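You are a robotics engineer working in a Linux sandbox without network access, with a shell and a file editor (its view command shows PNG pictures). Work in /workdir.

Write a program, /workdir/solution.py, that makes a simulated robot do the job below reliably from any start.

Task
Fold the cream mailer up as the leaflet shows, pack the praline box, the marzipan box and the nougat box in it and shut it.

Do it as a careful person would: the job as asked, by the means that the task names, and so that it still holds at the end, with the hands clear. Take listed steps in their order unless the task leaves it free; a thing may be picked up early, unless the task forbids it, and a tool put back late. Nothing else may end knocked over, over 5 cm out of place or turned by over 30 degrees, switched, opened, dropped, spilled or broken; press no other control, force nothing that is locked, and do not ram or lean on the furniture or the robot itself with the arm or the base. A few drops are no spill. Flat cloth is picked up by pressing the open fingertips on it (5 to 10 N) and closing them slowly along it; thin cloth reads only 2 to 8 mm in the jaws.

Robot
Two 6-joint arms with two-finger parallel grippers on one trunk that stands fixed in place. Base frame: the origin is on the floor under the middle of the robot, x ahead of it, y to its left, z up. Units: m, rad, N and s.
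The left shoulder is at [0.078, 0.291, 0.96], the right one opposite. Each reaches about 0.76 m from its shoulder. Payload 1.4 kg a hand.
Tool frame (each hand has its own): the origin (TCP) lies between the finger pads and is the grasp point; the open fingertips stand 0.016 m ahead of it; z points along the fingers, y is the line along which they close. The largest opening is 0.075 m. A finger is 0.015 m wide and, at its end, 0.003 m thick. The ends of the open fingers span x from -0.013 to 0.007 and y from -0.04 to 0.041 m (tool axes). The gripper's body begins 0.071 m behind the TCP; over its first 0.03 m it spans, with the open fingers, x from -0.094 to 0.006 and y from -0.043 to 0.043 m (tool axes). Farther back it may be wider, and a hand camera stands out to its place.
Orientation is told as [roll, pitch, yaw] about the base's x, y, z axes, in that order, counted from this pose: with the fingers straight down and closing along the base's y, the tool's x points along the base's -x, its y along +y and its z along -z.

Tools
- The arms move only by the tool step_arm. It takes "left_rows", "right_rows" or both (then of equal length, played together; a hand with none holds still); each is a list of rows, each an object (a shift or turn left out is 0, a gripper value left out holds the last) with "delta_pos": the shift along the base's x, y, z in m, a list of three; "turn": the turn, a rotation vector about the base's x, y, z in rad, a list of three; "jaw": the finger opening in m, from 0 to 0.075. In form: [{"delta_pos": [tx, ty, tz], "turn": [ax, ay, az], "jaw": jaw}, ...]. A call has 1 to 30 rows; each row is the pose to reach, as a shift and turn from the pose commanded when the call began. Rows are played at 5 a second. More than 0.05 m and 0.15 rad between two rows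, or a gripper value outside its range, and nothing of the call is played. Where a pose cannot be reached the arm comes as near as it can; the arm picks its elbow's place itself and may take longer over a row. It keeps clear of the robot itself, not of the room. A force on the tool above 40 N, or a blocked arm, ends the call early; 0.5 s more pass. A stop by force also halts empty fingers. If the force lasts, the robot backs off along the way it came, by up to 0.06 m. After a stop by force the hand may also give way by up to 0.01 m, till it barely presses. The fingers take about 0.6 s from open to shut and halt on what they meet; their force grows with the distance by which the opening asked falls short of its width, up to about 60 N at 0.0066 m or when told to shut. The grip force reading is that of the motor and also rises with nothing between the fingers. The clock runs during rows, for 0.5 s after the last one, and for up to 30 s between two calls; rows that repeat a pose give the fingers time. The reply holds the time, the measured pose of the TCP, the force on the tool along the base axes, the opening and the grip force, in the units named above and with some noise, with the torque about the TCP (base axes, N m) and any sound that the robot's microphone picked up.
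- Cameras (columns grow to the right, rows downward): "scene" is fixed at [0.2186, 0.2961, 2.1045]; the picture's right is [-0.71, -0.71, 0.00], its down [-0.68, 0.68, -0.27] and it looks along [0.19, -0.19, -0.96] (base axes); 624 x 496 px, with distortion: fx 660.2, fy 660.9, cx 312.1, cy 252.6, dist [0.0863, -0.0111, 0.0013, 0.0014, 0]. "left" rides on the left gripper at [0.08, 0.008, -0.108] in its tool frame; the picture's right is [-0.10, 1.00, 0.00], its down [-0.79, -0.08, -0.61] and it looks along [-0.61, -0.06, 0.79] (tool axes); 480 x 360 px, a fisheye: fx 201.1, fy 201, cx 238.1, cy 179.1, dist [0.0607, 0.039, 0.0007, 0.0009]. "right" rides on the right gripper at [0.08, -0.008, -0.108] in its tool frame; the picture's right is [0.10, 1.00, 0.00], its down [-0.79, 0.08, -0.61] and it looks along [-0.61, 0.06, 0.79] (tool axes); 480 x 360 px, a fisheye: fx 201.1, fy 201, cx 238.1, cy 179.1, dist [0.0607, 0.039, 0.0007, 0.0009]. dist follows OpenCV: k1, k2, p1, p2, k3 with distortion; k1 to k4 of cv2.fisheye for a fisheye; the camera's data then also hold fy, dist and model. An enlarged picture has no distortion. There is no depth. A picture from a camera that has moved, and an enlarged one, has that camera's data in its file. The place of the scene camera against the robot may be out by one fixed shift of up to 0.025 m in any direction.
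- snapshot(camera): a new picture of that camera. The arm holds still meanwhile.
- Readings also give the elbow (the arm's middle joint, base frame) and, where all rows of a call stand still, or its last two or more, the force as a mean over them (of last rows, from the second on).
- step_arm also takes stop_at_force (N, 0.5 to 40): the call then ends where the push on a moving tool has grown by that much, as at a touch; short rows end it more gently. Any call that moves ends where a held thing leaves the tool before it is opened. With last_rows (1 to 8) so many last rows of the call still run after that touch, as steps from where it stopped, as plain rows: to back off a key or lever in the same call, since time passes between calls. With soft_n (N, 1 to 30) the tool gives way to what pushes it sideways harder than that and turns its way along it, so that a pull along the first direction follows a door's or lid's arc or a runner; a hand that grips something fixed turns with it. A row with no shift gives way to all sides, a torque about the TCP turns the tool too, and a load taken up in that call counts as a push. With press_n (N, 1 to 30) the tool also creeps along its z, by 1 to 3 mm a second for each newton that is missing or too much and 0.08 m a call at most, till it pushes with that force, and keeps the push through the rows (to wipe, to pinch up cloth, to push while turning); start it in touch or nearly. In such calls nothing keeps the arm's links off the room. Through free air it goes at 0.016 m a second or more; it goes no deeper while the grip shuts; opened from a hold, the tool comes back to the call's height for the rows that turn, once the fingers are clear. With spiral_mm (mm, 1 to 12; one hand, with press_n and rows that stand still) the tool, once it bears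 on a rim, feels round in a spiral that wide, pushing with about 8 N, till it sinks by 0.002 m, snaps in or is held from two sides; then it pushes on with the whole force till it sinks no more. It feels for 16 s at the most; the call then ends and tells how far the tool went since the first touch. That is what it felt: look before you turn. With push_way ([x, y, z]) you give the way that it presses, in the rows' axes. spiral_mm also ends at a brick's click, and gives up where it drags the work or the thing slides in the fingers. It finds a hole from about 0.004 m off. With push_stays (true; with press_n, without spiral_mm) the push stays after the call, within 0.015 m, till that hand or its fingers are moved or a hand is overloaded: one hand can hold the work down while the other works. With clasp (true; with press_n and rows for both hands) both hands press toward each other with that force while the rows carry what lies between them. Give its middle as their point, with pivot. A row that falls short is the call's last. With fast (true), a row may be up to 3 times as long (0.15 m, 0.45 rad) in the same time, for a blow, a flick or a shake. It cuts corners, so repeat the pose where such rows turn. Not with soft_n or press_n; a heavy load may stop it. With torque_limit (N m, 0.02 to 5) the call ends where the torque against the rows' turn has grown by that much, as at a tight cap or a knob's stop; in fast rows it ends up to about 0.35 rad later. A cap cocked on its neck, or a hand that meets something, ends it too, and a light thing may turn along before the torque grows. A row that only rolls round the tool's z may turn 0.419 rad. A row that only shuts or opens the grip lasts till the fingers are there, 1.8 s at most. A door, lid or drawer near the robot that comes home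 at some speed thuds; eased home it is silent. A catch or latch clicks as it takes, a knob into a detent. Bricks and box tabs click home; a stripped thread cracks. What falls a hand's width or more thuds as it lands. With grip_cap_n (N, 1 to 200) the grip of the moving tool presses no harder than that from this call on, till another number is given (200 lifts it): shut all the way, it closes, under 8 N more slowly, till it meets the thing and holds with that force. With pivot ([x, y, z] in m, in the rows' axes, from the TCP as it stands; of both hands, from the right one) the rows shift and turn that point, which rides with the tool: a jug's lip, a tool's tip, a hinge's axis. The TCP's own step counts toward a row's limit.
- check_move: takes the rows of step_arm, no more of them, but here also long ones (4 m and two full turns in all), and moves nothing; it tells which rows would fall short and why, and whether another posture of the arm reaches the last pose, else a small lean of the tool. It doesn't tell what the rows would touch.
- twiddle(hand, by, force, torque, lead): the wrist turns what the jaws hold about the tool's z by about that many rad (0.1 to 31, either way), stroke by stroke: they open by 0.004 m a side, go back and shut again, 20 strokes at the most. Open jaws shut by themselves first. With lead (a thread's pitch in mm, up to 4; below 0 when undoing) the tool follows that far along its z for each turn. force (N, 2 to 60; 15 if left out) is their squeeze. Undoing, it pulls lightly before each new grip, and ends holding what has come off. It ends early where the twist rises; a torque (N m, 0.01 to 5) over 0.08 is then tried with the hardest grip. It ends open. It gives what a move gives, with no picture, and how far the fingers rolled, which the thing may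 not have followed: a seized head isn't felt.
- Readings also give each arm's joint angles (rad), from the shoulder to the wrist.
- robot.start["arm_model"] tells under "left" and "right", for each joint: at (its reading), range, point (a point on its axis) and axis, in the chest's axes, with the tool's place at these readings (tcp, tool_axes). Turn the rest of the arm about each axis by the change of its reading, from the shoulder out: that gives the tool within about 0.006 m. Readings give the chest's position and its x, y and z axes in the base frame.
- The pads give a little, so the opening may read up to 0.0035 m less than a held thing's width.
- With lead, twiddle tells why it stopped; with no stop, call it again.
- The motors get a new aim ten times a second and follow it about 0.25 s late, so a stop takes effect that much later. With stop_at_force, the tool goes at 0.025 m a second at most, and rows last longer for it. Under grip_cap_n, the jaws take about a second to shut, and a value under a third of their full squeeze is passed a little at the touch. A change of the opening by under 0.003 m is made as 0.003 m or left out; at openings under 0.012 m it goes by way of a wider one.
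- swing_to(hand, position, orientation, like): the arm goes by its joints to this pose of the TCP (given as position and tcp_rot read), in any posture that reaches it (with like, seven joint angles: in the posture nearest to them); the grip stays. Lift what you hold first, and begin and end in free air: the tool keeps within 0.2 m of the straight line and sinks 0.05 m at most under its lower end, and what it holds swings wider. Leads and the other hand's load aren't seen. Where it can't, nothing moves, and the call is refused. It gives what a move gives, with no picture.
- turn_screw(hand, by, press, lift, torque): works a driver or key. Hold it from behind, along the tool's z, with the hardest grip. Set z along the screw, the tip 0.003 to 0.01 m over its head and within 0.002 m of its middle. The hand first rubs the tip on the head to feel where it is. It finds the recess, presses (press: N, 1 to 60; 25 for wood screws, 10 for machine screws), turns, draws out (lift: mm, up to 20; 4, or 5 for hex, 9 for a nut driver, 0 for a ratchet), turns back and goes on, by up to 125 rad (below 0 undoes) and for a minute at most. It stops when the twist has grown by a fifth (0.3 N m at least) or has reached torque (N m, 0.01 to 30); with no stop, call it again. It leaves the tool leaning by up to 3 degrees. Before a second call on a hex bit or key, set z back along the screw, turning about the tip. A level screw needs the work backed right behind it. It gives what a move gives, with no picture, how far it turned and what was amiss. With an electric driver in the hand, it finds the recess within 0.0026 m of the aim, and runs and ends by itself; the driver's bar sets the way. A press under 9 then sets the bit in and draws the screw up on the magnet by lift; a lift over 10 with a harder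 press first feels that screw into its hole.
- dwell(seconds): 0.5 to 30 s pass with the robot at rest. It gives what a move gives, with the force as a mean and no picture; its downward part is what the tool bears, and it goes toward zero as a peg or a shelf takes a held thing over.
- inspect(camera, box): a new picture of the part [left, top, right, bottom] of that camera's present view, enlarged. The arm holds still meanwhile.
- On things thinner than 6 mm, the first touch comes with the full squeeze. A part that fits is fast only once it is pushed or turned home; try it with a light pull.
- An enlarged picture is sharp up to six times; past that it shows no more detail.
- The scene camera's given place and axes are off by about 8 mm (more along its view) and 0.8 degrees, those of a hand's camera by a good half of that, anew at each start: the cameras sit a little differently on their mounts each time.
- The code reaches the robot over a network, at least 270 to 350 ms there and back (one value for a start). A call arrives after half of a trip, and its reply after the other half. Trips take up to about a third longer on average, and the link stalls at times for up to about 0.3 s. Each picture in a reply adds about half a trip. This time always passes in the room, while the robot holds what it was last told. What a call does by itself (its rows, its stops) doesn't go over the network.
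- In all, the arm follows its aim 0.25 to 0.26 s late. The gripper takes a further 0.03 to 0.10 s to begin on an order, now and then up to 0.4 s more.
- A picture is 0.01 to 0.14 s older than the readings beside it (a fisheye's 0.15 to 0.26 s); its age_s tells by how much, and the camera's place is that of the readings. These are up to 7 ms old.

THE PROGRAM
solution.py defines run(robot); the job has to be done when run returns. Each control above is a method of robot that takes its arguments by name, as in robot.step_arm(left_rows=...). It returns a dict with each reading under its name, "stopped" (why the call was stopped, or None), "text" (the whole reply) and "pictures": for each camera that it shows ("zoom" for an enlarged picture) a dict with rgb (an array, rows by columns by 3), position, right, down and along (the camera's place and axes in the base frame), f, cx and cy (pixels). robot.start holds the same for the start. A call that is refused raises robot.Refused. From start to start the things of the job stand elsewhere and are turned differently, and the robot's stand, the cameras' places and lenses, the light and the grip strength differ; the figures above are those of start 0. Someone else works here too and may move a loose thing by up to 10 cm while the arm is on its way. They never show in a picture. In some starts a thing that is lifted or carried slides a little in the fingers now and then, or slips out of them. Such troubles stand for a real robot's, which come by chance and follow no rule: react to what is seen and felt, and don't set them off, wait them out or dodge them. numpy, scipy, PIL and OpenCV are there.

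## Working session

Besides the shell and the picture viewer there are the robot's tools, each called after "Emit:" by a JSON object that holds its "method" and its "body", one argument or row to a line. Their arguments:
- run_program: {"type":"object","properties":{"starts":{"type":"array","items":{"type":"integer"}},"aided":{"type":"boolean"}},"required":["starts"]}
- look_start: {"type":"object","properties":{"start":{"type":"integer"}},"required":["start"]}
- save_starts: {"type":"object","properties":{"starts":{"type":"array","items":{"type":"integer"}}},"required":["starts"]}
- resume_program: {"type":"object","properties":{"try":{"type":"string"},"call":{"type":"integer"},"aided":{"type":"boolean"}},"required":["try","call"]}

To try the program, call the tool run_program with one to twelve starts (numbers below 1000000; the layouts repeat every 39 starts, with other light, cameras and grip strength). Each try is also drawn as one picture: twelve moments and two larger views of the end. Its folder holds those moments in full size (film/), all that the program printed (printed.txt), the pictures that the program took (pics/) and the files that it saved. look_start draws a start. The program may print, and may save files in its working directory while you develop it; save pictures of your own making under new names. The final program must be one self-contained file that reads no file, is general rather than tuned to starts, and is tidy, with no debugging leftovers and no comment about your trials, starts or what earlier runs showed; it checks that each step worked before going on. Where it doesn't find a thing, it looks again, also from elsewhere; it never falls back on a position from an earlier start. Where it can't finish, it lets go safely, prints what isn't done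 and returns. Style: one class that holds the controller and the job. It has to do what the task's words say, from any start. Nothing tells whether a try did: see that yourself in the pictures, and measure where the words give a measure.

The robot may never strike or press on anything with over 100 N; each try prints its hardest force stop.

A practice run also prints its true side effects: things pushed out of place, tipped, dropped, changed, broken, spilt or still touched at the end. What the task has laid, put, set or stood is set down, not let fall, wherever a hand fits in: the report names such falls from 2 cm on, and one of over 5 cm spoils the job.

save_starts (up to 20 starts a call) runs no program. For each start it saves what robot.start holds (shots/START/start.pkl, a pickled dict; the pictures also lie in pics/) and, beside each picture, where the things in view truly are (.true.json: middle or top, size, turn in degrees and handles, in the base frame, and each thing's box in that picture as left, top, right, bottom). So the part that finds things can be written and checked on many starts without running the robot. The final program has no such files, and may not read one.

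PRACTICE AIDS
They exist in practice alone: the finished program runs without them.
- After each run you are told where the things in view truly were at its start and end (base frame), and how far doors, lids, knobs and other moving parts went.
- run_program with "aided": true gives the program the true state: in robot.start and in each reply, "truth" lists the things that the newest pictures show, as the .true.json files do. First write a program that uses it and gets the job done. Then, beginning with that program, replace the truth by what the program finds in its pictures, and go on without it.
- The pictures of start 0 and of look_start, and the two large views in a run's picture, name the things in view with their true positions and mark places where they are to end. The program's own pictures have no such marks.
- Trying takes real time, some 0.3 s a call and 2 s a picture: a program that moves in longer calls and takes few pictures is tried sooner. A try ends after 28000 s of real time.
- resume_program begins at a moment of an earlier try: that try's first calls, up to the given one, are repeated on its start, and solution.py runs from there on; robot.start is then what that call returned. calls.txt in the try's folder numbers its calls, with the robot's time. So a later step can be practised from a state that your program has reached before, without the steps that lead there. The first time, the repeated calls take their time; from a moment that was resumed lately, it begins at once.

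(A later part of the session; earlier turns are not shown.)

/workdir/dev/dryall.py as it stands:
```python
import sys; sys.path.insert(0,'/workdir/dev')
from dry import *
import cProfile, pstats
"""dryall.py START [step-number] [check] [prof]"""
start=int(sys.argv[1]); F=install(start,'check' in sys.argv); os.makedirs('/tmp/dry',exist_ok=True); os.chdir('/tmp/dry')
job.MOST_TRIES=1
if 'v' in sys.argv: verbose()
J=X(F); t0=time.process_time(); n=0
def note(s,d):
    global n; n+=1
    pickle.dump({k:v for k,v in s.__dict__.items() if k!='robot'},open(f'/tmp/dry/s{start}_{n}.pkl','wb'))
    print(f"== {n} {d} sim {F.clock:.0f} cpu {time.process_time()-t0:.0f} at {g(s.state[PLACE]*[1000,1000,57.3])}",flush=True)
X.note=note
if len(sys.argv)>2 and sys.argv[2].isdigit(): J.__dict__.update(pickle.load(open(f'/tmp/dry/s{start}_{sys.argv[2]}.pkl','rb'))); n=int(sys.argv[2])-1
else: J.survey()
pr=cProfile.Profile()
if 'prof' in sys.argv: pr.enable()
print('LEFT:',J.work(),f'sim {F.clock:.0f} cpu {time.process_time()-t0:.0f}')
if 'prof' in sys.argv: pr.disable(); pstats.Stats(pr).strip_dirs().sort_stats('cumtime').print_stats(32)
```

```bash
cd /workdir; sed -n 1499,1886p dev/job.py
```

```text
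    def bodies(self, hand, aims, other=None):
        """The least spare room along these aims and the arm's points, or None where one cannot be taken."""
        spares, bodies = self.rehearse(hand, aims, other)
        return (min(spares), bodies) if len(spares) == len(aims) else None

    def wing_axes(self, aims_for):
        """The right tool's axes, as upright as may be, with which one pad faces the flat wing's outer edge."""
        best = (-np.inf, None, None)
        for lean_u, lean_v, heading in product((10, 14, 18), (-14, -20, -26, -32, -38, -6), (0, 10, -10)):
            cost = (lean_u - 10) / 1.5 + abs(lean_v + 14) / 6 + abs(heading) / 3
            if 12 - cost > best[0]:
                axes = self.attitude(heading, lean_u, lean_v)
                found = self.bodies("right", aims_for(axes))
                if found and found[0] - cost > best[0]:
                    best = (found[0] - cost, axes, found[1])
        if best[1] is None:
            raise Setback("the right hand cannot get at the wing")
        return best[1:]

    def plan_wing(self):
        name = "right wing"
        lift, first = self.wing_axes(lambda axes: [self.by_flap(name, axes, outer_edge(name)[1] + 9, 2), self.by_flap(name, axes, 36, 42)])
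        push, second = self.wing_axes(lambda axes: sum(self.push_over(name, axes, 20, WING_UP), [])[::2])
        hold = self.find_hold("left", first + second, [self.scene({name: 0}), self.scene({name: WING_UP})], [(-50, 181), (-35, 181), (-65, 181)])
        self.set_folds({name: 50})
        self.plan_back()
        return lift, push, hold

    def raise_wing(self):
        """Lift the right wing by its edge and push it up, so that there is something to take the blank by."""
        name, (lift, push, hold) = "right wing", self.arrange(self.plan_wing, self.flat_places)
        print('wing',-100*lift[:,2],-100*push[:,2],'hold',self.local(hold['point']),np.degrees(np.arccos(-hold['axes'][2,2])))
        self.press("left", hold, 18)
        for force in (8, 9, 7, 10, None):
            self.go_to("right", self.by_flap(name, lift, outer_edge(name)[1] + 7, 25))
            self.glance("right")
            if self.fold(name) > 13:
                break
            if force is None:
                raise Setback("the wing slips off the fingertip")
            self.lift_by_edge("right", name, lift, force)
        come, work, leave = self.push_over(name, push, self.fold(name), WING_UP)
        self.steer("right", come)
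        self.move({"right": work + [dict(work[-1], rows=3)]}, trimmed=True)
        self.peak("right", name, {name: WING_UP})
        self.move({"right": leave})
        self.let_go("left")

    def plan_back(self):
        """The pinch on the right wing that leads the back wall farthest over, its course, and the left hand's hold."""
        name, ears = "right wing", [side + " back ear" for side in HANDS]
        stops = [{"back": back, "lid": lid, name: wing} | dict.fromkeys(ears, min(ear, self.fold(ears[0]), 0))
                 for back, lid, wing, ear in BACK_COURSE if back > self.fold("back") + 15]
        path = self.course(*stops, step=7)
        scenes, found = [self.scene(folds) for folds in path], []
        for grasp in self.pinches(name):
            aims = [self.on_panel(name, grasp, scenes[0], OPEN, back) for back in (0, 0.022, 0.045)]
            spares, bodies = self.rehearse("right", aims + [self.on_panel(name, grasp, scene, 0.003) for scene in scenes])
            if len(spares) > 3 and path[len(spares) - 4]["back"] > 152:
                found.append((len(spares) - 3, min(spares[:-1]) + np.mean(spares), grasp, bodies))
        if not found:
            raise Setback("the right hand cannot lead the back wall over")
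        count, _, grasp, bodies = max(found, key=lambda way: way[:2])
        return grasp, path[:count], self.find_hold("left", bodies, scenes[:count:3] + [scenes[count - 1]], FLOOR_SPOTS)

    def raise_back(self):
        """Lead the back wall far over by the wing, with the lid kept up, so that it springs back to upright."""
        grasp, path, hold = self.arrange(self.plan_back, self.flat_places)
        print('back', path[-1]['back'], grasp[0] * 1000, grasp[1][:, 2], self.local(hold['point']))
        self.press("left", hold, 12)
        self.pinch("right", "right wing", grasp)
        self.lead("right", path, 5, 2)
        self.peak("right", "", path[-1])
        self.relax("right")
        self.set_folds({side + " back ear": self.rests[side + " back ear"] for side in HANDS})
        self.let_go("left")
        self.park("left")
        if self.fold("front") < 20:
            return self.crease_front()
        self.release("right")

    def plan_crease(self, grasp):
        """Aims that swing the floor up by the wing about the front wall's crease, and the left hand's hold on that wall."""
        angles = np.linspace(0, 75, 11)
        aims = [self.on_panel("right wing", grasp, self.scene({"front": a}, tip=("front", a)), 0.003) for a in angles]
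        bodies = self.rehearse("right", aims)[1]
        if len(bodies) < 10:
            raise Setback("the floor cannot be swung up")
        aims = aims[:len(bodies)]
        spots = [(u, v) for u in (-40, -65, -15) for v in (-72, -82)]
        return aims, angles[len(aims) - 1], self.find_hold("left", bodies, [aim["scene"] for aim in aims[::3] + aims[-1:]], spots)

    def crease_front(self):
        """Hold the front wall down and swing the floor up by the wing, so that the wall stays a little raised."""
        def plan():
            tipped = [self.scene({"front": a}, tip=("front", a)) for a in (0, 35, 68)]
            grasp = self.held["right"][1] if self.held else self.plan_grip("right", "right wing", start, tipped, [])
            self.last["right"] = dict(q=self.joints_at("right", self.on_panel("right wing", grasp, tipped[0])), jaw=0.003)
            self.plan_crease(grasp)
            self.set_folds({"front": 31})
            self.plan_push()
            return grasp

        start = self.scene({})
        place, grasp = self.suppose(self.places_near(0.42, 0.2, -92, 0.095), plan)
        if not self.held:
            self.pinch("right", "right wing", grasp)
        self.tow("right", place)
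        self.look()
        aims, peak, hold = self.plan_crease(self.held["right"][1])
        print('crease', place * [1000, 1000, 57.3], peak, self.local(hold['point']),-100*hold['axes'][:,2]@self.basis())
        self.press("left", hold, 16)
        aims = [dict(aim, jaw=0.0, load=np.r_[aim["scene"][0][0][:, 2] * 3 * i / 10, 0, 0, 0]) for i, aim in enumerate(aims)]
        self.move({"right": aims + [dict(aims[-1], rows=10)]}, 12)
        self.peak("right", "front", {"front": peak})
        self.set_folds(self.at_rest([{"front": peak}]))
        self.move({"right": [dict(aim, load=np.zeros(6)) for aim in aims[:3:-1]]}, 15)
        self.move({"right": [dict(aims[0], load=np.zeros(6))],
                   "left": [dict(point=hold["point"] + step) for step in ((0, 0, 0.005), (-0.02, 0, 0.07))]}, 15)
        self.release("right")

    def plan_push(self):
        """The left hand's pinch on the front wall, the angle to which it pushes the wall up for that, and the right hand's hold."""
        found = []
        for slant, angle in product((-12, 0, 8, 16, 24), (62, 69, 76)):
            grasp = self.grasp((-0.03, -0.098, 0), (sind(slant), cosd(slant), 0), 1)
            aims = sum(self.push_aims(grasp, angle), [])[::2]
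            clear = self.bodies("left", aims)
            if clear and (last := self.farthest("left", "front", grasp, angle)) > 108:
                found.append((clear[0] + (slant - angle) / 4 + min(last, 118) / 2, grasp, angle, aims, clear[1]))
        for _, grasp, angle, aims, bodies in sorted(found, key=lambda way: -way[0])[:3]:
            try:
                spots = [(u, v) for u in (40, 52, 64) for v in (4, 16, -8)]
                return grasp, angle, self.find_hold("right", bodies, [aims[0]["scene"], aims[-1]["scene"]], spots)
            except Setback:
                continue
        raise Setback("the hands find no way to push the front wall over")

    def push_aims(self, grasp, angle):
        axes = self.basis().T @ self.on_panel("front", grasp, self.scene({"front": angle}))["axes"]
        return self.push_over("front", axes, self.fold("front"), angle, 1000 * grasp[0][0])[:2]

    def farthest(self, hand, name, grasp, first):
        """The angle up to which the hand can lead a panel by this pinch."""
        return first + 6 * len(self.rehearse(hand, (self.on_panel(name, grasp, self.scene({name: angle}), 0.003) for angle in range(first + 6, 150, 6)))[0])

    def push_front(self):
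        """Push the front wall up between the fingers, pinch it and lead it over, so that it stays up."""
        grasp, angle, hold = self.arrange(self.plan_push, lambda: self.places_near(0.42, 0.2, -92))
        print('front',grasp[1][:,2],angle,self.farthest("left", "front", grasp, angle),'hold',self.local(hold['point']),-100*hold['axes'][:,2]@self.basis())
        self.press("right", hold, 20)
        self.go_to("left", self.push_aims(grasp, angle)[0][0])
        self.glance("left")
        come, work = self.push_aims(grasp, angle)
        self.steer("left", come)
        self.move({"left": work, "right": [dict(hold, load=np.r_[-20 * UP - aim["load"][:3], 0, 0, 0]) for aim in work]}, trimmed=True)
        self.peak("left", "front", work[-1]["folds"])
        self.held["left"], scene = ("front", grasp), self.scene({})
        self.rests.update(self.at_rest([work[-1]["folds"]]))
        self.move({"left": [self.on_panel("front", grasp, scene, jaw, load=work[-1]["load"], rows=5, ease=jaw > 0) for jaw in (0.008, 0.0)]}, trimmed=True)
        self.check_pinch("left")
        self.lead("left", self.course({"front": angle}), 5)
        self.let_go("right")
        self.park("right")
        self.lead("left", self.course({"front": self.farthest("left", "front", grasp, angle)}), 5, 2)
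        self.peak("left", "front", {})
        self.relax("left")
        self.release("left")

    # ---- the ears and the sides ----

    def thread(self, hand, stations, ways):
        """For each station (a function from the tool's axes to an aim), axes that keep clear and change little."""
        costs, axes = np.array([way[0] for way in ways]), np.array([way[1] for way in ways])
        apart = np.arccos(np.clip((np.einsum("aij,bij->ab", axes, axes) - 1) / 2, -1, 1))
        apart = np.where(apart < 0.62, 5 * apart + 8 * apart ** 2, np.inf)
        total, links, other = np.zeros(len(ways)), [], self.obstacle(OTHER[hand])
        for station in stations:
            links.append((total[:, None] + apart).argmin(0))
            total = (total[:, None] + apart).min(0) + costs
            for k in np.flatnonzero(total < np.inf):
                aims = station(axes[k])
                spares = self.rehearse(hand, aims, other)[0]
                total[k] += (12 - min(spares)) ** 2 / 12 + aims[0]["cost"] if len(spares) == len(aims) else np.inf
            if total.min() == np.inf:
                raise Setback(f"the {hand} hand finds no way through {len(links)}")
        picks = [total.argmin()]
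        for link in links[:0:-1]:
            picks.insert(0, link[picks[0]])
        return axes[picks]

    def touching(self, name, spot, axes, scene, gap=0.0, force=0.0, back=0.0, **more):
        """An aim that sets the shut fingertips against this spot of a panel's outer face; it costs if their flanks touch first."""
        rot, shift, axes = scene[0][NAMES.index(name)], scene[1][NAMES.index(name)], self.basis() @ axes
        depth = (HAND - TIP) @ axes.T @ rot[:, 2]
        tip, flank = depth[HAND[:, 2] > 0.015].max(), depth[HAND[:, 2] > 0.004].max()
        return dict(point=rot @ np.r_[np.array(spot) / 1000, -HALF_CARD - gap / 1000 - tip] + shift - back * axes[:, 2], axes=axes, at=TIP,
                    jaw=0.0, load=np.r_[force * rot[:, 2], 0, 0, 0], scene=scene, touch={name: 24}, cost=2000 * (flank - tip), **more)

    def plan_swing(self, hand, name, last):
        """The tool's axes, by the flap's angle, for pushing it round its crease with the shut fingertips."""
        first, spot = self.fold(name), self.push_spot(hand, name)
        keys = np.linspace(first, last, 2 + int((last - first) / 24))
        ways = [(np.hypot(lean_u, lean_v) / 30, self.attitude(heading, SIGN[hand] * lean_u, lean_v))
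                for heading in range(-120, 121, 30) for lean_u in (0, 15, 28, 40, 52, 66) for lean_v in (-54, -38, -24, -12, 0, 12)]
        stations = [lambda axes, scene=self.scene({name: angle}): [self.touching(name, spot, axes, scene)] for angle in keys]
        stations[0] = lambda axes, scene=self.scene({}): [dict(self.touching(name, spot, axes, scene, 19, back=back), touch={})
                                                          for back in (0, 0.02, 0.045)]
        return Slerp(keys, Rotation.from_matrix(self.thread(hand, stations, ways)))

    @staticmethod
    def push_spot(hand, name):
        u, v = {"front ear": (126, -87), "back ear": (126, 87), "wing": (123, 170), "tuck": (-25, 265)}[name.removeprefix(hand + " ")]
        return np.array([SIGN[hand] * u, v])

    def swing_aims(self, hand, name, turning, last):
        first, spot, rest = self.fold(name), self.push_spot(hand, name), self.at_rest([{name: last}])[name]
        push = SPRING[NAMES.index(name)] * np.radians(YIELD) / ((spot - PANELS[name][1]) @ outer_edge(name)[0][:2] / 1000)
        hold = self.holding(OTHER[hand], self.scene({}), 6)

        def at(angle, gap=0.0, share=0.0, back=0.0):
            axes = turning(np.clip(angle, *turning.times[[0, -1]])).as_matrix()
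            aim = self.touching(name, spot, axes, self.scene({name: angle}), gap, share * push, back, folds={name: angle}, pace=9)
            force, outward = aim["load"][:3], aim["scene"][0][NAMES.index(name)] @ outer_edge(name)[0]
            return dict(aim, firm=outward if share else None, partner=dict(hold, load=hold["load"] - np.r_[force, np.cross(aim["point"] - hold["point"], force)]))

        work = [at(angle, 0, min(1, (angle - first) / YIELD)) for angle in np.linspace(first, last, 2 + int((last - first) / 11))]
        leave = [at(last + (rest - last) * part, 0, 1 - part) for part in np.linspace(0.2, 1, 5)] + [at(rest, 8), at(rest, 8, back=0.05)]
        return [at(first, 19, back=0.045), at(first, 19)], work, leave

    def swing_flap(self, hand, name, turning, last):
        self.go_to(hand, self.swing_aims(hand, name, turning, last)[0][0])
        self.glance(hand)
        come, work, leave = self.swing_aims(hand, name, turning, last)
        self.steer(hand, come)
        self.steer(hand, work, chunk=4, trimmed=True)
        self.peak(hand, name, work[-1]['folds'])
        self.move({hand: leave, OTHER[hand]: [aim["partner"] for aim in leave]})
        self.check_pinch(OTHER[hand])

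    def roll_aims(self, side, along, lean_v, roll=10.0):
        """Aims that get under a flat side's end, roll it up over the ears with one finger and clamp it with both."""
        s, names = SIGN[side], [side + part for part in SIDE]
        ears = {side + " front ear": 90, side + " back ear": 90}
        touch = dict.fromkeys(names + list(ears), 70) | {"floor": 9, "table": 9}

        def axes(lean):
            return turn(np.radians([0, s * lean, 0])) @ self.attitude(0, 0, lean_v)

        tipped, end = self.scene(ears, tip=(OTHER[side] + " outer", roll)), 310 * np.array([cosd(roll), sind(roll)]) - (88, 0)
        come = [self.aim((s * (end[0] + out), along, end[1] + up), axes(55), 0, scene=tipped, touch=touch, pace=10)
                for out, up in ((30, 10), (10, -14), (-17, -17))]
        work, stations, first = [], np.array(SIDE_ROLL), np.array([self.fold(name) for name in names])
        for part in np.linspace(0, 8, 33):
            angles = np.maximum([np.interp(part, range(9), column) for column in stations.T[:3]], np.minimum(first, stations[-1, :3]))
            far, lean = (np.interp(angles.sum(), stations[:, :3].sum(1), column) for column in stations.T[3:])
            folds = dict(zip(names, angles))
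            scene, k = self.scene(folds | ears), NAMES.index(names[2])
            tip = self.local(scene[0][k] @ (s * (0.1581 + far / 1000), along / 1000, -0.003) + scene[1][k])
            jaw = (98 - s * tip[0]) / cosd(lean) if part >= 4 else np.interp(part, (1, 4), (0, 60))
            push = np.interp(part, (2, 3), (0.8, 1.8)) * scene[0][k][:, 2] @ self.basis()
            work.append(self.aim(tip, axes(lean), jaw, push, at=(0, -s * np.sign(axes(0)[0, 1]) * jaw / 2, 16), scene=scene,
                                 touch=touch, folds=folds, pace=7))
        if first.sum() > 45:
            away = -unit(work[0]["load"][:3])
            come = [dict(work[0], point=work[0]["point"] + gap * away - back * work[0]["axes"][:, 2], load=np.zeros(6))
                    for gap, back in ((0.018, 0.04), (0.018, 0), (0.004, 0))]
        shut = dict(zip(names, (90, 71, 109)))
        more = dict(scene=self.scene(shut | ears), touch=touch, folds=shut)
        clamp = [self.aim((s * 85, along, 13), axes(0), 0, rows=6, ease=True, **more),
                 self.aim((s * 85, along, 11), axes(0), 0, (0, 0, -6), rows=8, **more),
                 self.aim((s * 85, along, 12), axes(0), 0, rows=2, **more),
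                 self.aim((s * 82, along, 12), axes(0), 28, rows=7, ease=True, **more),
                 self.aim((s * 82, along - 25, 85), axes(0), 28, pace=14, **more)]
        return come, work, clamp

    def plan_roll(self, hand):
        best = (-np.inf, None, None)
        for along, lean_v in product((-15, -5, 5), (-15, -8, -22, -29)):
            come, work, clamp = self.roll_aims(hand, along, lean_v)
            found = self.bodies(hand, come + work[::4] + clamp[-2:])
            if found and found[0] - abs(lean_v + 15) / 7 - abs(along + 10) / 8 > best[0]:
                best = (found[0] - abs(lean_v + 15) / 7 - abs(along + 10) / 8, (along, lean_v), found[1])
        if best[1] is None:
            raise Setback(f"the {hand} hand cannot roll its side up")
        return best[1:]

    def roll_side(self, hand, way):
        other = OTHER[hand]
        come, work, clamp = self.roll_aims(hand, *way)
        self.move({other: [self.holding(other, come[0]["scene"], 3, rows=5)]})
        self.go_to(hand, come[0])
        self.steer(hand, come[:2])
        self.move({hand: come[2:]}, trimmed=True)
        self.move({other: [self.holding(other, self.scene({}), 8, rows=5)], hand: [dict(work[0], rows=5)]})
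        self.check_pinch(other)
        self.move({hand: work[1:]})
        self.peak(hand, "", work[-1]["folds"])
        self.move({hand: clamp})

    def find_top(self, hand, u, v, scenes, bodies):
        """The aim for both fingertips on the top of this hand's side wall, clear of the other arm's way."""
        s, other, best = SIGN[hand], cKDTree(np.concatenate(bodies + [self.obstacle(OTHER[hand]).data])), (-np.inf, None)
        for heading, lean_u, lean_v in product((90, -90, 60, -60, 0), (0, 10, 20, 30), (0, -10, -20)):
            aim = self.aim((s * u, v, 67), self.attitude(heading, s * lean_u, lean_v), 24 * (abs(heading) == 90 and lean_v == 0),
                           scene=scenes[0], touch={hand + part: 16 for part in SIDE + EARS + (" wing",)} | {"lid": 8})
            found = self.bodies(hand, [dict(aim, scene=scene) for scene in scenes] + [dict(aim, point=aim["point"] + 0.04 * UP)], other)
            if found and found[0] + 4 * abs(sind(heading)) - np.hypot(lean_u, lean_v) / 4 > best[0]:
                best = (found[0] + 4 * abs(sind(heading)) - np.hypot(lean_u, lean_v) / 4, aim)
        if best[1] is None:
            raise Setback(f"the {hand} hand cannot press on its side wall")
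        return best[1]

    def press_top(self, hand, aim, force):
        self.go_to(hand, dict(aim, point=aim["point"] + 0.04 * UP))
        self.steer(hand, [dict(aim, point=aim["point"] + 0.009 * UP)])
        aim = dict(aim, load=np.r_[-force * UP, 0, 0, 0])
        self.move({hand: [dict(aim, rows=10), dict(aim, rows=3)]}, trimmed=True)
        self.peak(hand, "", {})

    def plan_side(self, hand, start):
        """Where the other hand takes the front wall as it stands at the start, and how this one swings the ears in and rolls the side up."""
        other, turnings = OTHER[hand], {}
        self.set_folds({"front": 88})
        way, bodies = self.plan_roll(hand)
        scenes = [self.scene({}), self.scene({}, tip=(other + " outer", 10))]
        grasp = self.plan_grip(other, "front", start, scenes, bodies)
        self.last[other] = dict(q=self.joints_at(other, self.on_panel("front", grasp, scenes[0])), jaw=0.003)
        for ear in self.loose_ears(hand):
            turnings[ear] = self.plan_swing(hand, ear, EAR_PEAK)
            self.set_folds({ear: 88})
        return grasp, turnings, way

    def loose_ears(self, side):
        return [side + ear for ear in EARS if self.fold(side + ear) < 66 and self.fold(side + " outer") < 25]

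    def joints_at(self, hand, aim):
        return self.reach(hand, aim["point"] - aim["axes"] @ aim["at"], aim["axes"], self.chain[hand]["rest"])

    def fold_side(self, hand):
        """With the front wall held upright, turn one side's ears in, roll its wall over them and press the tabs home."""
        def plan():
            start = self.scene({})
            return self.suppose([self.state[PLACE].copy(), *self.places_near(0.395, 0.1, -90)], lambda: self.plan_side(hand, start))

        other, names = OTHER[hand], [hand + part for part in SIDE]
        place, (grasp, turnings, way) = self.arrange(plan, lambda: self.places_near(0.41, 0.14, -90))
        print('side', place * [1000, 1000, 57.3], way, grasp[0] * 1000, grasp[1][:, 2])
        self.pinch(other, "front", grasp)
        if self.apart(place, self.state[PLACE]) > 0.008:
            self.lead(other, self.course({"front": 88}), 1)
            self.tow(other, place)
        self.lead(other, self.course({"front": 88}), 8)
        self.look()
        for ear, turning in turnings.items():
            self.swing_flap(hand, ear, turning, EAR_PEAK)
        self.look()
        if self.loose_ears(hand):
            raise Setback(f"the {self.loose_ears(hand)[0]} does not stay in")
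        self.clicks = 0
        self.roll_side(hand, way)
        for along in (-8, 18, -24):
            self.press_top(hand, self.find_top(hand, 81, along, [self.scene({})], []), 19)
            self.let_go(hand)
            self.set_folds(dict.fromkeys(names, 90))
            self.look()
            shut = self.fold(names[0]) > 78 and sum(map(self.fold, names)) > 250
            if self.clicks > 1 or not shut:
                break
        if shut:
            home = dict.fromkeys(names + [hand + ear for ear in EARS], 90) | {"front": 89, "back": 89}
            self.latch(home if other + " outer" in self.latched else {name: home[name] for name in home if hand in name})
        self.release(other)

    def latch(self, folds):
        """Note creases that cannot move any more."""
        self.set_folds(folds)
        self.rests.update(folds)
        self.latched.update(folds)
        for k in FOLD.start + np.array([NAMES.index(name) for name in folds]):
            self.cov[k] = self.cov[:, k] = 0
            self.cov[k, k] = 1e-5

    # ---- the lid ----

    def loose_flaps(self, hand):
        """Those of the lid's flaps that are this hand's to fold and that would not yet go into the box."""
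        return [name for name in ["tuck"] * (hand == "left") + [hand + " wing"] if self.fold(name) < FLAPS[name][0]]
```

```bash
cd /workdir; sed -n 1886,2124p dev/job.py; cat dev/exp.py; cat dev/sol_full.py
```

```text
        return [name for name in ["tuck"] * (hand == "left") + [hand + " wing"] if self.fold(name) < FLAPS[name][0]]

    def plan_flaps(self, hand):
        """The panel by which the other hand keeps the lid, its pinch and the lid's angle, and how this hand swings its flaps."""
        other, start, flaps = OTHER[hand], self.scene({}), self.loose_flaps(hand)
        panels = ["lid"] * (self.fold(other + " wing") < 25) + [name for name in ("tuck", other + " wing") if self.fold(name) > 55 and name not in flaps]

        def plan(held, lid):
            self.set_folds({"lid": lid})
            scenes = [(name, self.scene({name: angle})) for name in flaps for angle in (0, 90, FLAPS[name][1])]
            away = [self.touching(name, self.push_spot(hand, name), self.attitude(0, SIGN[hand] * 50, -20), scene) for name, scene in scenes]
            grasp = self.plan_grip(other, held, start, [scene for _, scene in scenes], [aim["point"] + (HAND - TIP) @ aim["axes"].T for aim in away])
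            self.last[other] = dict(q=self.joints_at(other, self.on_panel(held, grasp, self.scene({}))), jaw=0.003)
            turnings = {}
            for name in flaps:
                turnings[name] = self.plan_swing(hand, name, FLAPS[name][1])
                self.set_folds({name: 88})
            return held, grasp, lid, turnings

        for held, lid in product(panels, (-18, -8, 4) if "tuck" in flaps else (min(self.fold("lid"), 0), -20)):
            try:
                return self.suppose([self.state[PLACE].copy()], lambda: plan(held, lid))[1]
            except Setback:
                continue
        raise Setback(f"the {hand} hand cannot fold the lid's flaps")

    def fold_flaps(self, hand):
        other, (held, grasp, lid, turnings) = OTHER[hand], self.arrange(lambda: self.plan_flaps(hand), self.box_places)
        print('flaps', held, lid, grasp[0] * 1000, grasp[1][:, 2])
        self.pinch(other, held, grasp)
        self.lead(other, self.course({"lid": lid}), 4)
        for name, turning in turnings.items():
            self.swing_flap(hand, name, turning, FLAPS[name][1])
        self.park(hand)
        self.relax(other)
        self.release(other)

    def box_places(self):
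        return self.places_near(0.38, 0.09, -90)

    def shut_aims(self, u, heading, lean_u):
        """Aims that straddle the lid's corner, draw it forward, squeeze the tuck in, lower it behind the front wall and press."""
        first, rest, k = self.fold("lid"), self.fold("tuck"), NAMES.index("lid")

        def at(lid, tuck, lean, jaw=None, push=2.0, gap=0.0, up=0.0, **more):
            folds = {"lid": lid, "tuck": tuck}
            scene, axes = self.scene(folds), self.attitude(heading, lean_u, -lean)
            jaw = jaw or 2 * HOOK * cosd(tuck / 2) + 3 * sind(tuck / 2)
            tip = self.local(scene[0][k] @ (u / 1000, 0.2212 - HOOK / 1000, -HALF_CARD) + scene[1][k]) + (0, gap, up)
            return self.aim(tip, axes, jaw, push * scene[0][k][:, 2] @ self.basis(), at=(0, np.sign(axes[1, 1]) * jaw / 2, 16),
                            scene=scene, touch={"lid": 60, "tuck": 60}, folds=folds, pace=7, **more)

        gap = 7 + HOOK * sind(max(0, -first))
        come = [at(first, rest, 0, 75, 0, gap, up) for up in (70, 0)]
        draw = [at(lid, rest, 0, 75, 2 * min(1, (lid - first) / YIELD)) for lid in np.linspace(max(first, 0), 46, 7)]
        squeeze = [at(46, tuck, tuck / 2 - 44, rows=2) for tuck in np.linspace(rest, 122, 6)]
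        lower = [at(lid, 122, lid - 29, push=3) for lid in (51, 56, 61, 66)]
        press = [at(lid, tuck, lean, jaw, 3, rows=3) for lid, tuck, lean, jaw in (
            (67, 106, 26, 42), (69, 102, 12, 62), (75, 97, 0, 72), (82, 93, 0, 72), (90, 90, 0, 72))]
        return come, draw, squeeze, lower, press

    def plan_shut(self):
        found = []
        for hand, u, heading, lean_u in product(HANDS, (10, 30, 45), (90, -90), (0, 8, 16)):
            way = (SIGN[hand] * u, heading, SIGN[hand] * lean_u)
            aims = sum(self.shut_aims(*way), [])[::2]
            clear = self.bodies(hand, aims)
            if clear:
                found.append((clear[0] - u / 15 - lean_u / 3, hand, way, clear[1], [aim["scene"] for aim in aims[::2]]))
        for _, hand, way, bodies, scenes in sorted(found, key=lambda way: -way[0]):
            try:
                return hand, way, self.find_top(OTHER[hand], 88, 0, scenes, bodies)
            except Setback:
                continue
        raise Setback("the hands find no way to shut the lid")

    def shut(self):
        """Draw the lid forward, squeeze its tuck in behind the front wall and press it down."""
        hand, way, hold = self.arrange(self.plan_shut, self.box_places)
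        print('shut', hand, way)
        tuck = self.fold("tuck")
        self.press_top(OTHER[hand], hold, 9)
        self.go_to(hand, self.shut_aims(*way)[0][0])
        self.glance(hand)
        come, draw, squeeze, lower, press = self.shut_aims(*way)
        self.steer(hand, come)
        self.steer(hand, draw, trimmed=True, within=3)
        self.peak(hand, "", draw[-1]["folds"])
        self.move({hand: squeeze + [dict(squeeze[-1], rows=4)]}, trimmed=True, cap=12)
        self.peak(hand, "", squeeze[-1]["folds"])
        self.let_go(OTHER[hand])
        self.steer(hand, lower, 4, trimmed=True, tries=1, within=4, cap=12)
        self.peak(hand, "", lower[-1]["folds"])
        self.move({hand: press + [dict(press[-1], load=np.r_[-12 * UP, 0, 0, 0], rows=8)]}, trimmed=True)
        self.peak(hand, "", {})
        self.let_go(hand)
        self.set_folds({"tuck": tuck})

    # ---- packing ----

    def pick_aims(self, name, way):
        """Aims that bring the open fingers down on both long sides of a treat box."""
        (centre, yaw, half), (twist, pitch, roll, shift) = self.blocks[name], way
        frame = turn(UP * (yaw + np.radians(twist)))
        axes = frame @ self.attitude(0, roll, -pitch)
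        point = centre + frame @ (0, shift / 1000, 0.009 - half[2])
        jaw, scene = 2 * half[0] * abs(cosd(twist)) + 0.03 * abs(sind(twist)) + 0.019, self.scene({})
        return [dict(point=point + 0.7 * back * (UP - 0.5 * axes[:, 2]), axes=axes, at=TIP, jaw=min(jaw, 0.075), scene=scene,
                     touch={name: 50, "board": 14}) for back in (0.085, 0.03, 0)]

    def place_aims(self, name, way, lean):
        """Aims that set a carried treat box down on the mailer's floor, and that take the fingers out again."""
        width, axes, scene = 2000 * TREATS[name][0], self.attitude(0, lean, -way[1]), self.scene({})
        spot, touch = np.array([SLOT[name], 4.0 + way[3], 11.5 + width / 2 * abs(sind(lean))]), {"floor": 14}
        way_in = [self.aim(spot + (height * sind(lean) / 2, -0.08 * height, height), axes, width, scene=scene, touch=touch) for height in (95, 55, 20, 0)]
        return way_in, [dict(aim, jaw=width / 1000 + 0.005) for aim in way_in[::-1]]

    def plan_pick(self, name):
        """The right hand's grip for a treat box, as square to it as the arm's reach allows."""
        ways = sorted(product((0, 180), (0, 12, -12, 24, -24, 36, -36), (27, 20, 34, 41), (0, 8, -8, 16, -16, 24, -24), (0, 12)),
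                      key=lambda way: abs(way[1]) / 8 + abs(way[2] - 27) / 7 + abs(way[3]) / 5 + way[4] / 6)
        for flip, twist, pitch, roll, shift in ways:
            way = (flip + twist, pitch, roll, shift)
            if (pitch < 40 or shift) and self.bodies("right", self.pick_aims(name, way)[::-1]):
                return way
        raise Setback(f"the hand cannot take the {name}")

    def plan_place(self, name, way):
        leans = {lean: self.bodies("right", self.place_aims(name, way, lean)[1]) for lean in range(-18, 19, 3)}
        leans = {lean: min(found[0], 5) - abs(lean) / 4 for lean, found in leans.items() if found}
        if not leans:
            raise Setback(f"the hand cannot set the {name} down in the mailer")
        return max(leans, key=leans.get)

    def pack(self, name):
        """Take a treat box by its long sides, set it down in the mailer and see that it lies there."""
        self.arrange(lambda: self.plan_place(name, self.plan_pick(name)), self.box_places)
        self.park("left")
        self.find_treat(name)
        if not self.inside(name):
            way, before = self.plan_pick(name), self.blocks[name]
            lean = self.plan_place(name, way)
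            print(name, way, lean)
            self.go_to("right", self.pick_aims(name, way)[0])
            if not self.spot_treat(self.snap("right"), name) or self.apart(*(np.r_[box[0][:2], 2 * box[1]] for box in (before, self.blocks[name]))) > 0.04:
                raise Setback(f"the {name} is not where it was")
            self.carry(name, way, lean)
            self.find_treat(name)
        if self.inside(name):
            self.packed.add(name)
            del self.blocks[name]

    def inside(self, name):
        return (np.abs(self.local(self.blocks[name][0])[:2]) < (70, 35)).all()

    def carry(self, name, way, lean):
        over, near, on = self.pick_aims(name, way)
        self.steer("right", [near, on], 1, within=1.5)
        self.carried, (centre, yaw, half) = name, self.blocks[name]
        self.move({"right": [dict(on, jaw=0.0, rows=9)]}, trimmed=True)
        self.peak("right", "", {})
        try:
            del self.blocks[name]
            self.move({"right": [dict(near, jaw=0.0), dict(over, jaw=0.0)]}, 12)
            self.check_grip(name)
            self.go_to("right", dict(self.place_aims(name, way, lean)[0][0], jaw=0.0))
            self.check_grip(name)
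            self.glance("right")
            way_in, way_out = self.place_aims(name, way, lean)
            self.steer("right", [dict(aim, jaw=0.0) for aim in way_in[:3]], 1, within=1.5)
            self.move({"right": [dict(way_in[3], jaw=0.0)]}, 8, True)
            self.peak("right", "", {})
            self.check_grip(name)
            self.carried, centre, yaw = None, np.r_[way_in[3]["point"][:2], TABLE + 2 * HALF_CARD + half[2]], self.state[PLACE][2]
            self.move({"right": [dict(way_out[0], rows=4)] + way_out[1:]}, 10, True)
        finally:
            if self.carried and self.gripping("right"):
                self.go_to("right", dict(over, jaw=0.0))
                self.steer("right", [dict(near, jaw=0.0), dict(on, jaw=0.0)], 1, tries=0)
                self.move({"right": [dict(on, rows=5), near, over]}, 10, True)
            elif self.carried:
                centre = np.r_[centre[:2], TABLE + half[2]]
            self.carried, self.blocks[name] = None, (centre, yaw, half)

    def check_grip(self, name):
        if abs(self.reading["right_width"] - 2 * TREATS[name][0]) > 0.012:
            raise Setback(f"the {name} is not in the hand")

    # ---- the job ----

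    def next_step(self):
        """What is to be done next, by how the mailer was seen to be: its name, its method and what that is given."""
        sides = [side for side in HANDS[::-1] if side + " outer" not in self.latched]
        if len(sides) == 2 and self.fold("back") < 75:
            if self.fold("back") < 20 and self.fold("right wing") < 36:
                return "raising the wing", self.raise_wing
            return "raising the back wall", self.raise_back
        if len(sides) == 2 and self.fold("front") < 54:
            return ("creasing the front wall", self.crease_front) if self.fold("front") < 18 else ("raising the front wall", self.push_front)
        for side in sides:
            return f"folding the {side} side", self.fold_side, side
        for name in TREATS:
            if name not in self.packed:
                return f"packing the {name}", self.pack, name
        if self.fold("lid") > 83:
            return None
        for hand in HANDS:
            if self.loose_flaps(hand):
                return f"folding the {self.loose_flaps(hand)[0]}", self.fold_flaps, hand
        return "shutting the lid", self.shut

    def let_go_of_all(self):
        """Draw both hands back along their fingers and up; one that pinches the card opens first."""
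        for hand in sorted(HANDS, key=lambda hand: hand in self.held):
            place, axes = self.true_pose(hand, self.last[hand]["q"])
            tip, jaw = place + axes @ TIP, OPEN if hand in self.held else max(self.last[hand]["jaw"], self.reading[hand + "_width"] + 0.01 * self.gripping(hand))
            self.held.pop(hand, None)
            for step in [np.zeros(3), -0.045 * axes[:, 2], 0.06 * UP - 0.045 * axes[:, 2]] * bool(tip[2] < TABLE + 0.17):
                try:
                    self.move({hand: [dict(point=tip + step, axes=axes, jaw=min(jaw, 0.075), rows=4)]}, 12)
                except Setback:
                    continue

    def work(self):
        """Take step after step, each checked by a look at what has come of it. Gives what is left undone, if anything."""
        tries = Counter()
        while step := self.next_step():
            doing, method, *given = step
            tries[doing] += 1
            if tries[doing] > MOST_TRIES:
                return doing
            self.note(doing)
            try:
                method(*given)
            except Setback as setback:
                print(f"Setback in {doing}: {setback}.")
                self.let_go_of_all()
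            self.look()
        return None
import sys, pickle, time, glob
sys.path.insert(0,'/workdir/dev')
from job import *
import job
np.set_printoptions(precision=1,suppress=True,linewidth=170)
def short(n): return ''.join(w[0] for w in n.replace('cream mailer','').split()).upper() if n!='cream mailer' else 'M'
def jobname(n): return n.replace('cream mailer ','').replace('wall top','top').replace(' wall','').replace('lid wing','wing').replace(' flap','')
g=lambda v:','.join(f'{x:.0f}' for x in v)
class Proxy:
    def __init__(s,robot,J): s._r=robot; s._J=J; s.start=robot.start; s.Refused=robot.Refused
    def __getattr__(s,name):
        def call(**kw):
            J=s._J; J.calls+=1; r=getattr(s._r,name)(**kw); J.take(r)
            with open('log.pkl','ab') as f: pickle.dump(dict(call=J.calls,name=name,reply={k:v for k,v in r.items() if k!='pictures'},state=J.state.copy(),cov=J.cov.astype(np.float32) if name=='snapshot' else None,lens=J.lens,sent=dict(J.sent),last=dict(J.last),T=dict(J.T),reading={k:v for k,v in J.reading.items() if k not in('pictures','text','truth','arm_model')},tag=J.tag,all={k:v for k,v in J.__dict__.items() if k not in('robot','reading')}|dict(reading={k:v for k,v in J.reading.items() if k!='pictures'})),f)
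            return r
        return call
class X(MailerJob):
    dry=False
    def draw(s,*a): pass
    def __init__(s,robot,resume=None):
        s.calls=0; s.T={}; s.tag=''
        if isinstance(resume,tuple):
            d=glob.glob(f'/workdir/runs/{resume[0]}_*')[0]; e=[e for e in readlog(d+'/log.pkl') if e['call']==resume[1]][0]
            s.fill(robot); s.__dict__.update(e['all']); s.robot=Proxy(robot,s)
            if e['name'] not in('snapshot','inspect'): s.reading=e['reply']
            if isinstance(s.blocks,list): s.blocks={'platform':PLATFORM,'leaflet':s.blocks[-1]}; true_blocks(s,s.T)
        elif resume:
            s.fill(robot); s.__dict__.update(pickle.load(open(resume,'rb'))); s.robot=Proxy(robot,s)
        else:
            super().__init__(Proxy(robot,s)); s.take(robot.start)
    def fill(s,robot):
        MailerJob.__init__(s,type('R',(),dict(start=pickle.load(open('/workdir/shots/12/start.pkl','rb')))))
    def true_place(s):
        m=s.T['cream mailer']; return np.r_[m['centre'][:2],np.radians(m['yaw'])]
    quiet=False
    def note(s,doing):
        s.tag=doing; print(f"== #{s.calls} {s.reading['clock']:.0f}s {doing}")
        if doing.startswith(s.until): raise SystemExit
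    until=()
    def locate(s,views):
        t=time.process_time(); fit=super().locate(views)
        if s.T and not s.dry:
            m=s.T['cream mailer']; d=s.state[PLACE]-s.true_place(); d[2]=wrapped(d[2])
            o=[f"{short(n)}{t_['now']:.0f}{s.fold(jobname(n))-t_['now']:+.0f}"+('' if n in s.fresh else '?') for n,t_ in s.T.items() if 'now' in t_ and jobname(n) not in s.latched and max(abs(t_['now']),abs(s.fold(jobname(n))))>4]
            print(f"#{s.calls} {''.join(v['hand'][0] for v in views)} fit{fit*100:.0f} {g(s.true_place()*[1000,1000,57.3])} e{g(d*[1000,1000,57.3])}"+(f" tilt{m['tilt']}" if m['tilt'] else ''),*o)
        elif not s.dry: print(f"#{s.calls} fit{fit*100:.0f} {g(s.state[PLACE]*[1000,1000,57.3])}",*[f'{short(n)}{s.fold(n):.0f}' for n in NAMES if n not in s.latched and abs(s.fold(n))>4])
        return fit
    def why(s,h,aim,other=None): return why(s,h,aim,other)
    def peak(s,h,name,folds): s.show([h],f'peak {g(folds.values())}')
    def take(s,r):
        s.fresh={t['name'] for t in r.get('truth',[])}
        s.T.update({t['name']:t for t in r.get('truth',[])})
    def mark(s,name):
        s.tag=name; d={k:v for k,v in s.__dict__.items() if k!='robot'}; d['reading']={k:v for k,v in s.reading.items() if k!='pictures'}
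        pickle.dump(d,open(f'{name}.pkl','wb')); print(f'[{name} call {s.calls}]')
    def truth(s):
        m=s.T.get('cream mailer')
        return ((f"{m['centre'][0]*1000:.0f},{m['centre'][1]*1000:.0f},{m['yaw']:.0f}"+(f" tilt{m['tilt']}" if m['tilt'] else '')) if m else '')+' '+' '.join(f"{short(n)}={t['now']:.0f}{'' if n in s.fresh else '?'}" for n,t in s.T.items() if 'now' in t and abs(t['now'])>1.4)
    def show(s,hands=HANDS,tag=''):
        L=s.reading; o=f"{tag} {L['clock']:.0f}s"
        for h in hands:
            p,R=s.pose(h); at=s.last[h]['at']; pd,Rd=s.true_pose(h,s.last[h]['q'])
            o+=f" {h[0]}={g(s.local(p+R@at))} e={g((p+R@at-pd-Rd@at)@s.basis()*1000)} r={np.degrees(np.linalg.norm(turn_of(R@Rd.T))):.0f} F={','.join(f'{x:.1f}' for x in s.force(h)@s.basis())} w={L[h+'_width']*1000:.0f}"
        ex=[l for l in L['text'].split('\n') if l and not l.startswith(('left_','right_','left joints','right joints','clock','chest'))]
        print(f'#{s.calls}',o,L['stopped'] or '',ex or '','|',s.truth())
    def go(s,left=None,right=None,tag='',quiet=False,free=False,**kw):
        ways={h:(w if isinstance(w,list) else [w]) for h,w in(('left',left),('right',right)) if w is not None}
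        ok=s.travel(ways,**kw) if free else s.move(ways,**kw)
        if not quiet or not ok: s.show(ways,tag)
        return ok
    def st(s,h,aims,tag='',**kw):
        ok=s.steer(h,aims,**kw); s.show([h],tag+f' trim{g(s.trim[h]*1000)}'); return ok
    def use_truth(s):
        for n,t in s.T.items():
            if 'now' in t and n in s.fresh and jobname(n) in NAMES: s.state[FOLD.start+NAMES.index(jobname(n))]=np.radians(t['now']); s.rests[jobname(n)]=s.rests[jobname(n)] if any(CARRIES[NAMES.index(jobname(n)),NAMES.index(v[0])] for v in s.held.values()) else t['now']
    def zoom(s,p,half):
        if not hasattr(s,'cam'): s.cam={k:v for k,v in s.snap('scene').items() if k not in('rgb','smooth')}
        c=s.cam; P=s.world(np.array(p,float)); u=project(c,P); r=half/1000/np.linalg.norm(P-c['place'])*c['f']
        s.robot.inspect(camera='scene',box=[int(max(0,u[0]-r)),int(max(0,u[1]-r*.8)),int(min(623,u[0]+r)),int(min(495,u[1]+r*.8))])
def base(p,yaw=0,pitch=0,roll=0,**kw):
    return dict(point=np.array(p,float),axes=Rotation.from_euler('zyx',[yaw,pitch,roll],degrees=True).as_matrix()@DOWNWARD,**kw)
def readlog(f):
    out=[]
    with open(f,'rb') as h:
        while True:
            try: out.append(pickle.load(h))
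            except EOFError: return out

def desc(J,name,p):
    if not p: return 'NONE'
    h,gr,hold,path=p; o=h[0]
    for f in (path[0],path[-1]):
        a=J.on_panel(name,gr,J.scene(f)); z=-a['axes'][:,2]@J.basis(); o+=f" [{g(f.values())}] up={g(z*100)}"
    return o+f" hold {g(J.local(hold['point'])[:2])} lean {np.degrees(np.arccos(-hold['axes'][2,2])):.0f}"

def why(J,h,aim,other=None):
    """which limit binds for this aim"""
    place=aim['point']-aim['axes']@aim['at']; q,ok=J.joints_for(h,place,aim['axes'],J.chain[h]['rest']); P=J.body(h,q,aim['jaw']); rots,shifts=aim['scene']; touch=aim.get('touch',{})
    reach=np.r_[(TIP[2]-HAND[:,2])*1000,np.full(len(P)-len(HAND),1e3)]; loc=(P-shifts[:,None])@rots
    gaps=np.hypot(look_up(GAPS,loc,np.arange(len(NAMES))[:,None])/2,loc[...,2]*1000)-5; D={}
    part=lambda i:'arm' if i>=len(HAND) else g(HAND[i]*1000)
    for k,n in enumerate(NAMES):
        x=np.where(reach<touch.get(n,0),99,gaps[k]); D[n+'@'+part(x.argmin())]=x.min()
    x=np.where(reach>=touch.get('table',0),(P[:,2]-TABLE)*1000-4,99); D['table@'+part(x.argmin())]=x.min()
    for i,(c,yaw,half) in J.blocks.items():
        x=np.where(reach<touch.get(i,0),99,(np.abs((P-c)@turn(UP*yaw))-half).max(1)*1000-8); D[f'{i}@'+part(x.argmin())]=x.min()
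    lim=J.chain[h]['limits']; x=70*(np.minimum(q-lim[:,0],lim[:,1]-q)-(0.1,0.1,0.2,0.08,0.15,0.08)); D[f'joint{x.argmin()}']=x.min() if ok else -99
    if other is not None: D['other']=other.query(P)[0].min()*1000-22
    return ' '.join(f'{k}={v:.0f}' for k,v in sorted(D.items(),key=lambda x:x[1])[:3])

def true_blocks(J,T):
    for n in TREATS:
        t=T[n]; J.blocks[n]=(np.array(t['centre']),np.radians(t['yaw']),np.array(TREATS[n]))
    t=T['marzipan box']; J.blocks['board']=(np.r_[t['centre'][:2],.725],np.radians(t['yaw']),np.array([.12,.07,.005]))
import sys; sys.path.insert(0,'/workdir/dev')
from exp import *
import traceback
def run(robot):
    sys.stdout=open('out.txt','w',buffering=1)
    J=X(robot); job.MOST_TRIES=2
    try:
        J.survey(); print(); print('edge',round(J.table_edge,3),{k[:3]:g(v[0]*1000) for k,v in J.blocks.items() if k!='platform'})
        print('LEFT',J.work())
    except SystemExit: pass
    except Exception: traceback.print_exc(file=sys.stdout)
```

```bash
cd /workdir; sed -n 743,800p dev/job.py; cat dev/batch.sh; tail -5 /tmp/out/2.txt
```

```text
    def top_view(self, view, height, pitch):
        """The picture as a map of the level plane at this height, where the map is seen, and its points."""
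        xs, ys = np.arange(0.06, 0.86, pitch), np.arange(-0.56, 0.72, pitch)
        points = np.stack(np.broadcast_arrays(xs[None], ys[:, None], height), -1)
        pixels, rays = project(view, points), unit(points - view["place"])
        rows, cols = view["rgb"].shape[:2]
        seen = (rays @ view["axes"][:, 2] > 0.35) & (rays[..., 2] < -0.3) & (self.pixel_values(view["free"], pixels) > 0)
        seen &= (pixels > 1).all(-1) & (pixels < (cols - 2, rows - 2)).all(-1)
        return sample(view["smooth"], pixels), seen, points

    def tints(self, view):
        """By pixel, against the table's wood and on a log scale: how light it is in red, and its green and blue against its red."""
        def split(colour):
            shade = np.log(colour + 12)
            return shade - shade[..., :1] * (0, 1, 1)

        colour, seen, points = self.top_view(view, TABLE, 0.008)
        wood = split(colour[seen & (points[..., 0] > self.table_edge) & (points[..., 1] > -0.4)])
        if len(wood) > 200:
            warm = np.percentile(wood[:, 2], 15)
            self.wood[view["hand"]] = np.median(wood[wood[:, 2] < warm + 0.3], 0)
        return np.float32(split(view["smooth"]) - self.wood[view["hand"]])

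    def off_blank(self, points):
        """Which of these points on the table lie well clear of the flat blank."""
        return look_up(GAPS.min(0), self.local(points) / 1000) > 30

    def find_table_edge(self, views):
        """Where the table begins: ahead of that line the wood's grain runs across, and no joints of the floor show."""
        rough, count = 0, 0
        for view in views:
            colour, seen, points = self.top_view(view, TABLE, 0.004)
            shade = np.log(colour[..., 0] + 12)
            seen = cv2.erode(np.uint8(seen & self.off_blank(points) & (np.abs(points[..., 1] - 0.3) < 0.26)), np.ones((7, 3)))[2:]
            rough, count = rough + ((np.abs(shade[2:] - shade[:-2]) > 0.08) * seen).sum(0), count + seen.sum(0)
        share, xs = rough / (count + 10.0), points[0, :, 0]
        steps = [np.minimum(share[k - 6:k], 0.3).mean() - share[k:k + 8].mean() if 0.12 < x < 0.4 else 0 for k, x in enumerate(xs)]
        return max(xs[np.argmax(steps)] * (max(steps) > 0.08), PLATFORM[0][0] + PLATFORM[2][0])

    def find_leaflet(self, view):
        """A block round the leaflet, whose foot is the near side of the largest pale patch beyond the blank, or None."""
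        _, seen, points = self.top_view(view, TABLE, 0.004)
        tints = sample(self.tints(view), project(view, points))
        pale = seen & (tints[..., 2] > 0.4) & (tints[..., 0] > -0.3) & self.off_blank(points)
        pale &= (points[..., 0] > self.state[PLACE][0]) & (points[..., 1] > -0.35)
        count, labels, stats, _ = cv2.connectedComponentsWithStats(cv2.morphologyEx(np.uint8(pale), cv2.MORPH_OPEN, np.ones((3, 3))))
        if count < 2 or stats[1:, cv2.CC_STAT_AREA].max() < 300:
            return None
        patch, feet = points[np.isin(labels, 1 + np.flatnonzero(stats[1:, cv2.CC_STAT_AREA] >= 300))], []
        for yaw in np.radians(np.arange(-40, 41)):
            turned = patch @ turn(UP * yaw)
            feet.append((yaw, turned[turned[:, 0] < np.percentile(turned[:, 0], 0.5) + 0.012]))
        yaw, foot = max(feet, key=lambda foot: len(foot[1]))
        low, high = foot.min(0), foot.max(0)
        return turn(UP * yaw) @ (low[0] + 0.1, (low[1] + high[1]) / 2, TABLE), yaw, np.array([0.1, (high[1] - low[1]) / 2 + 0.02, 0.3])

    def treat_evidence(self, view, name):
        """By pixel, how much its colour is that of this treat's box."""
#!/bin/bash
export OMP_NUM_THREADS=1 OPENBLAS_NUM_THREADS=1; mkdir -p /tmp/out
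for s in "$@"; do nice python3 /workdir/dev/dryall.py $s > /tmp/out/$s.txt 2>&1; done
== 3 raising the front wall sim 254 cpu 20 at 420,280,-92
front [0.3 1.  0. ] 76 112 hold [64. -8.  4.] [ 53.3 -32.3  78.2]
== 4 folding the right side sim 309 cpu 21 at 420,280,-92
Setback in folding the right side: the hands find no place where they can work on the mailer.
LEFT: folding the right side sim 313 cpu 66
```

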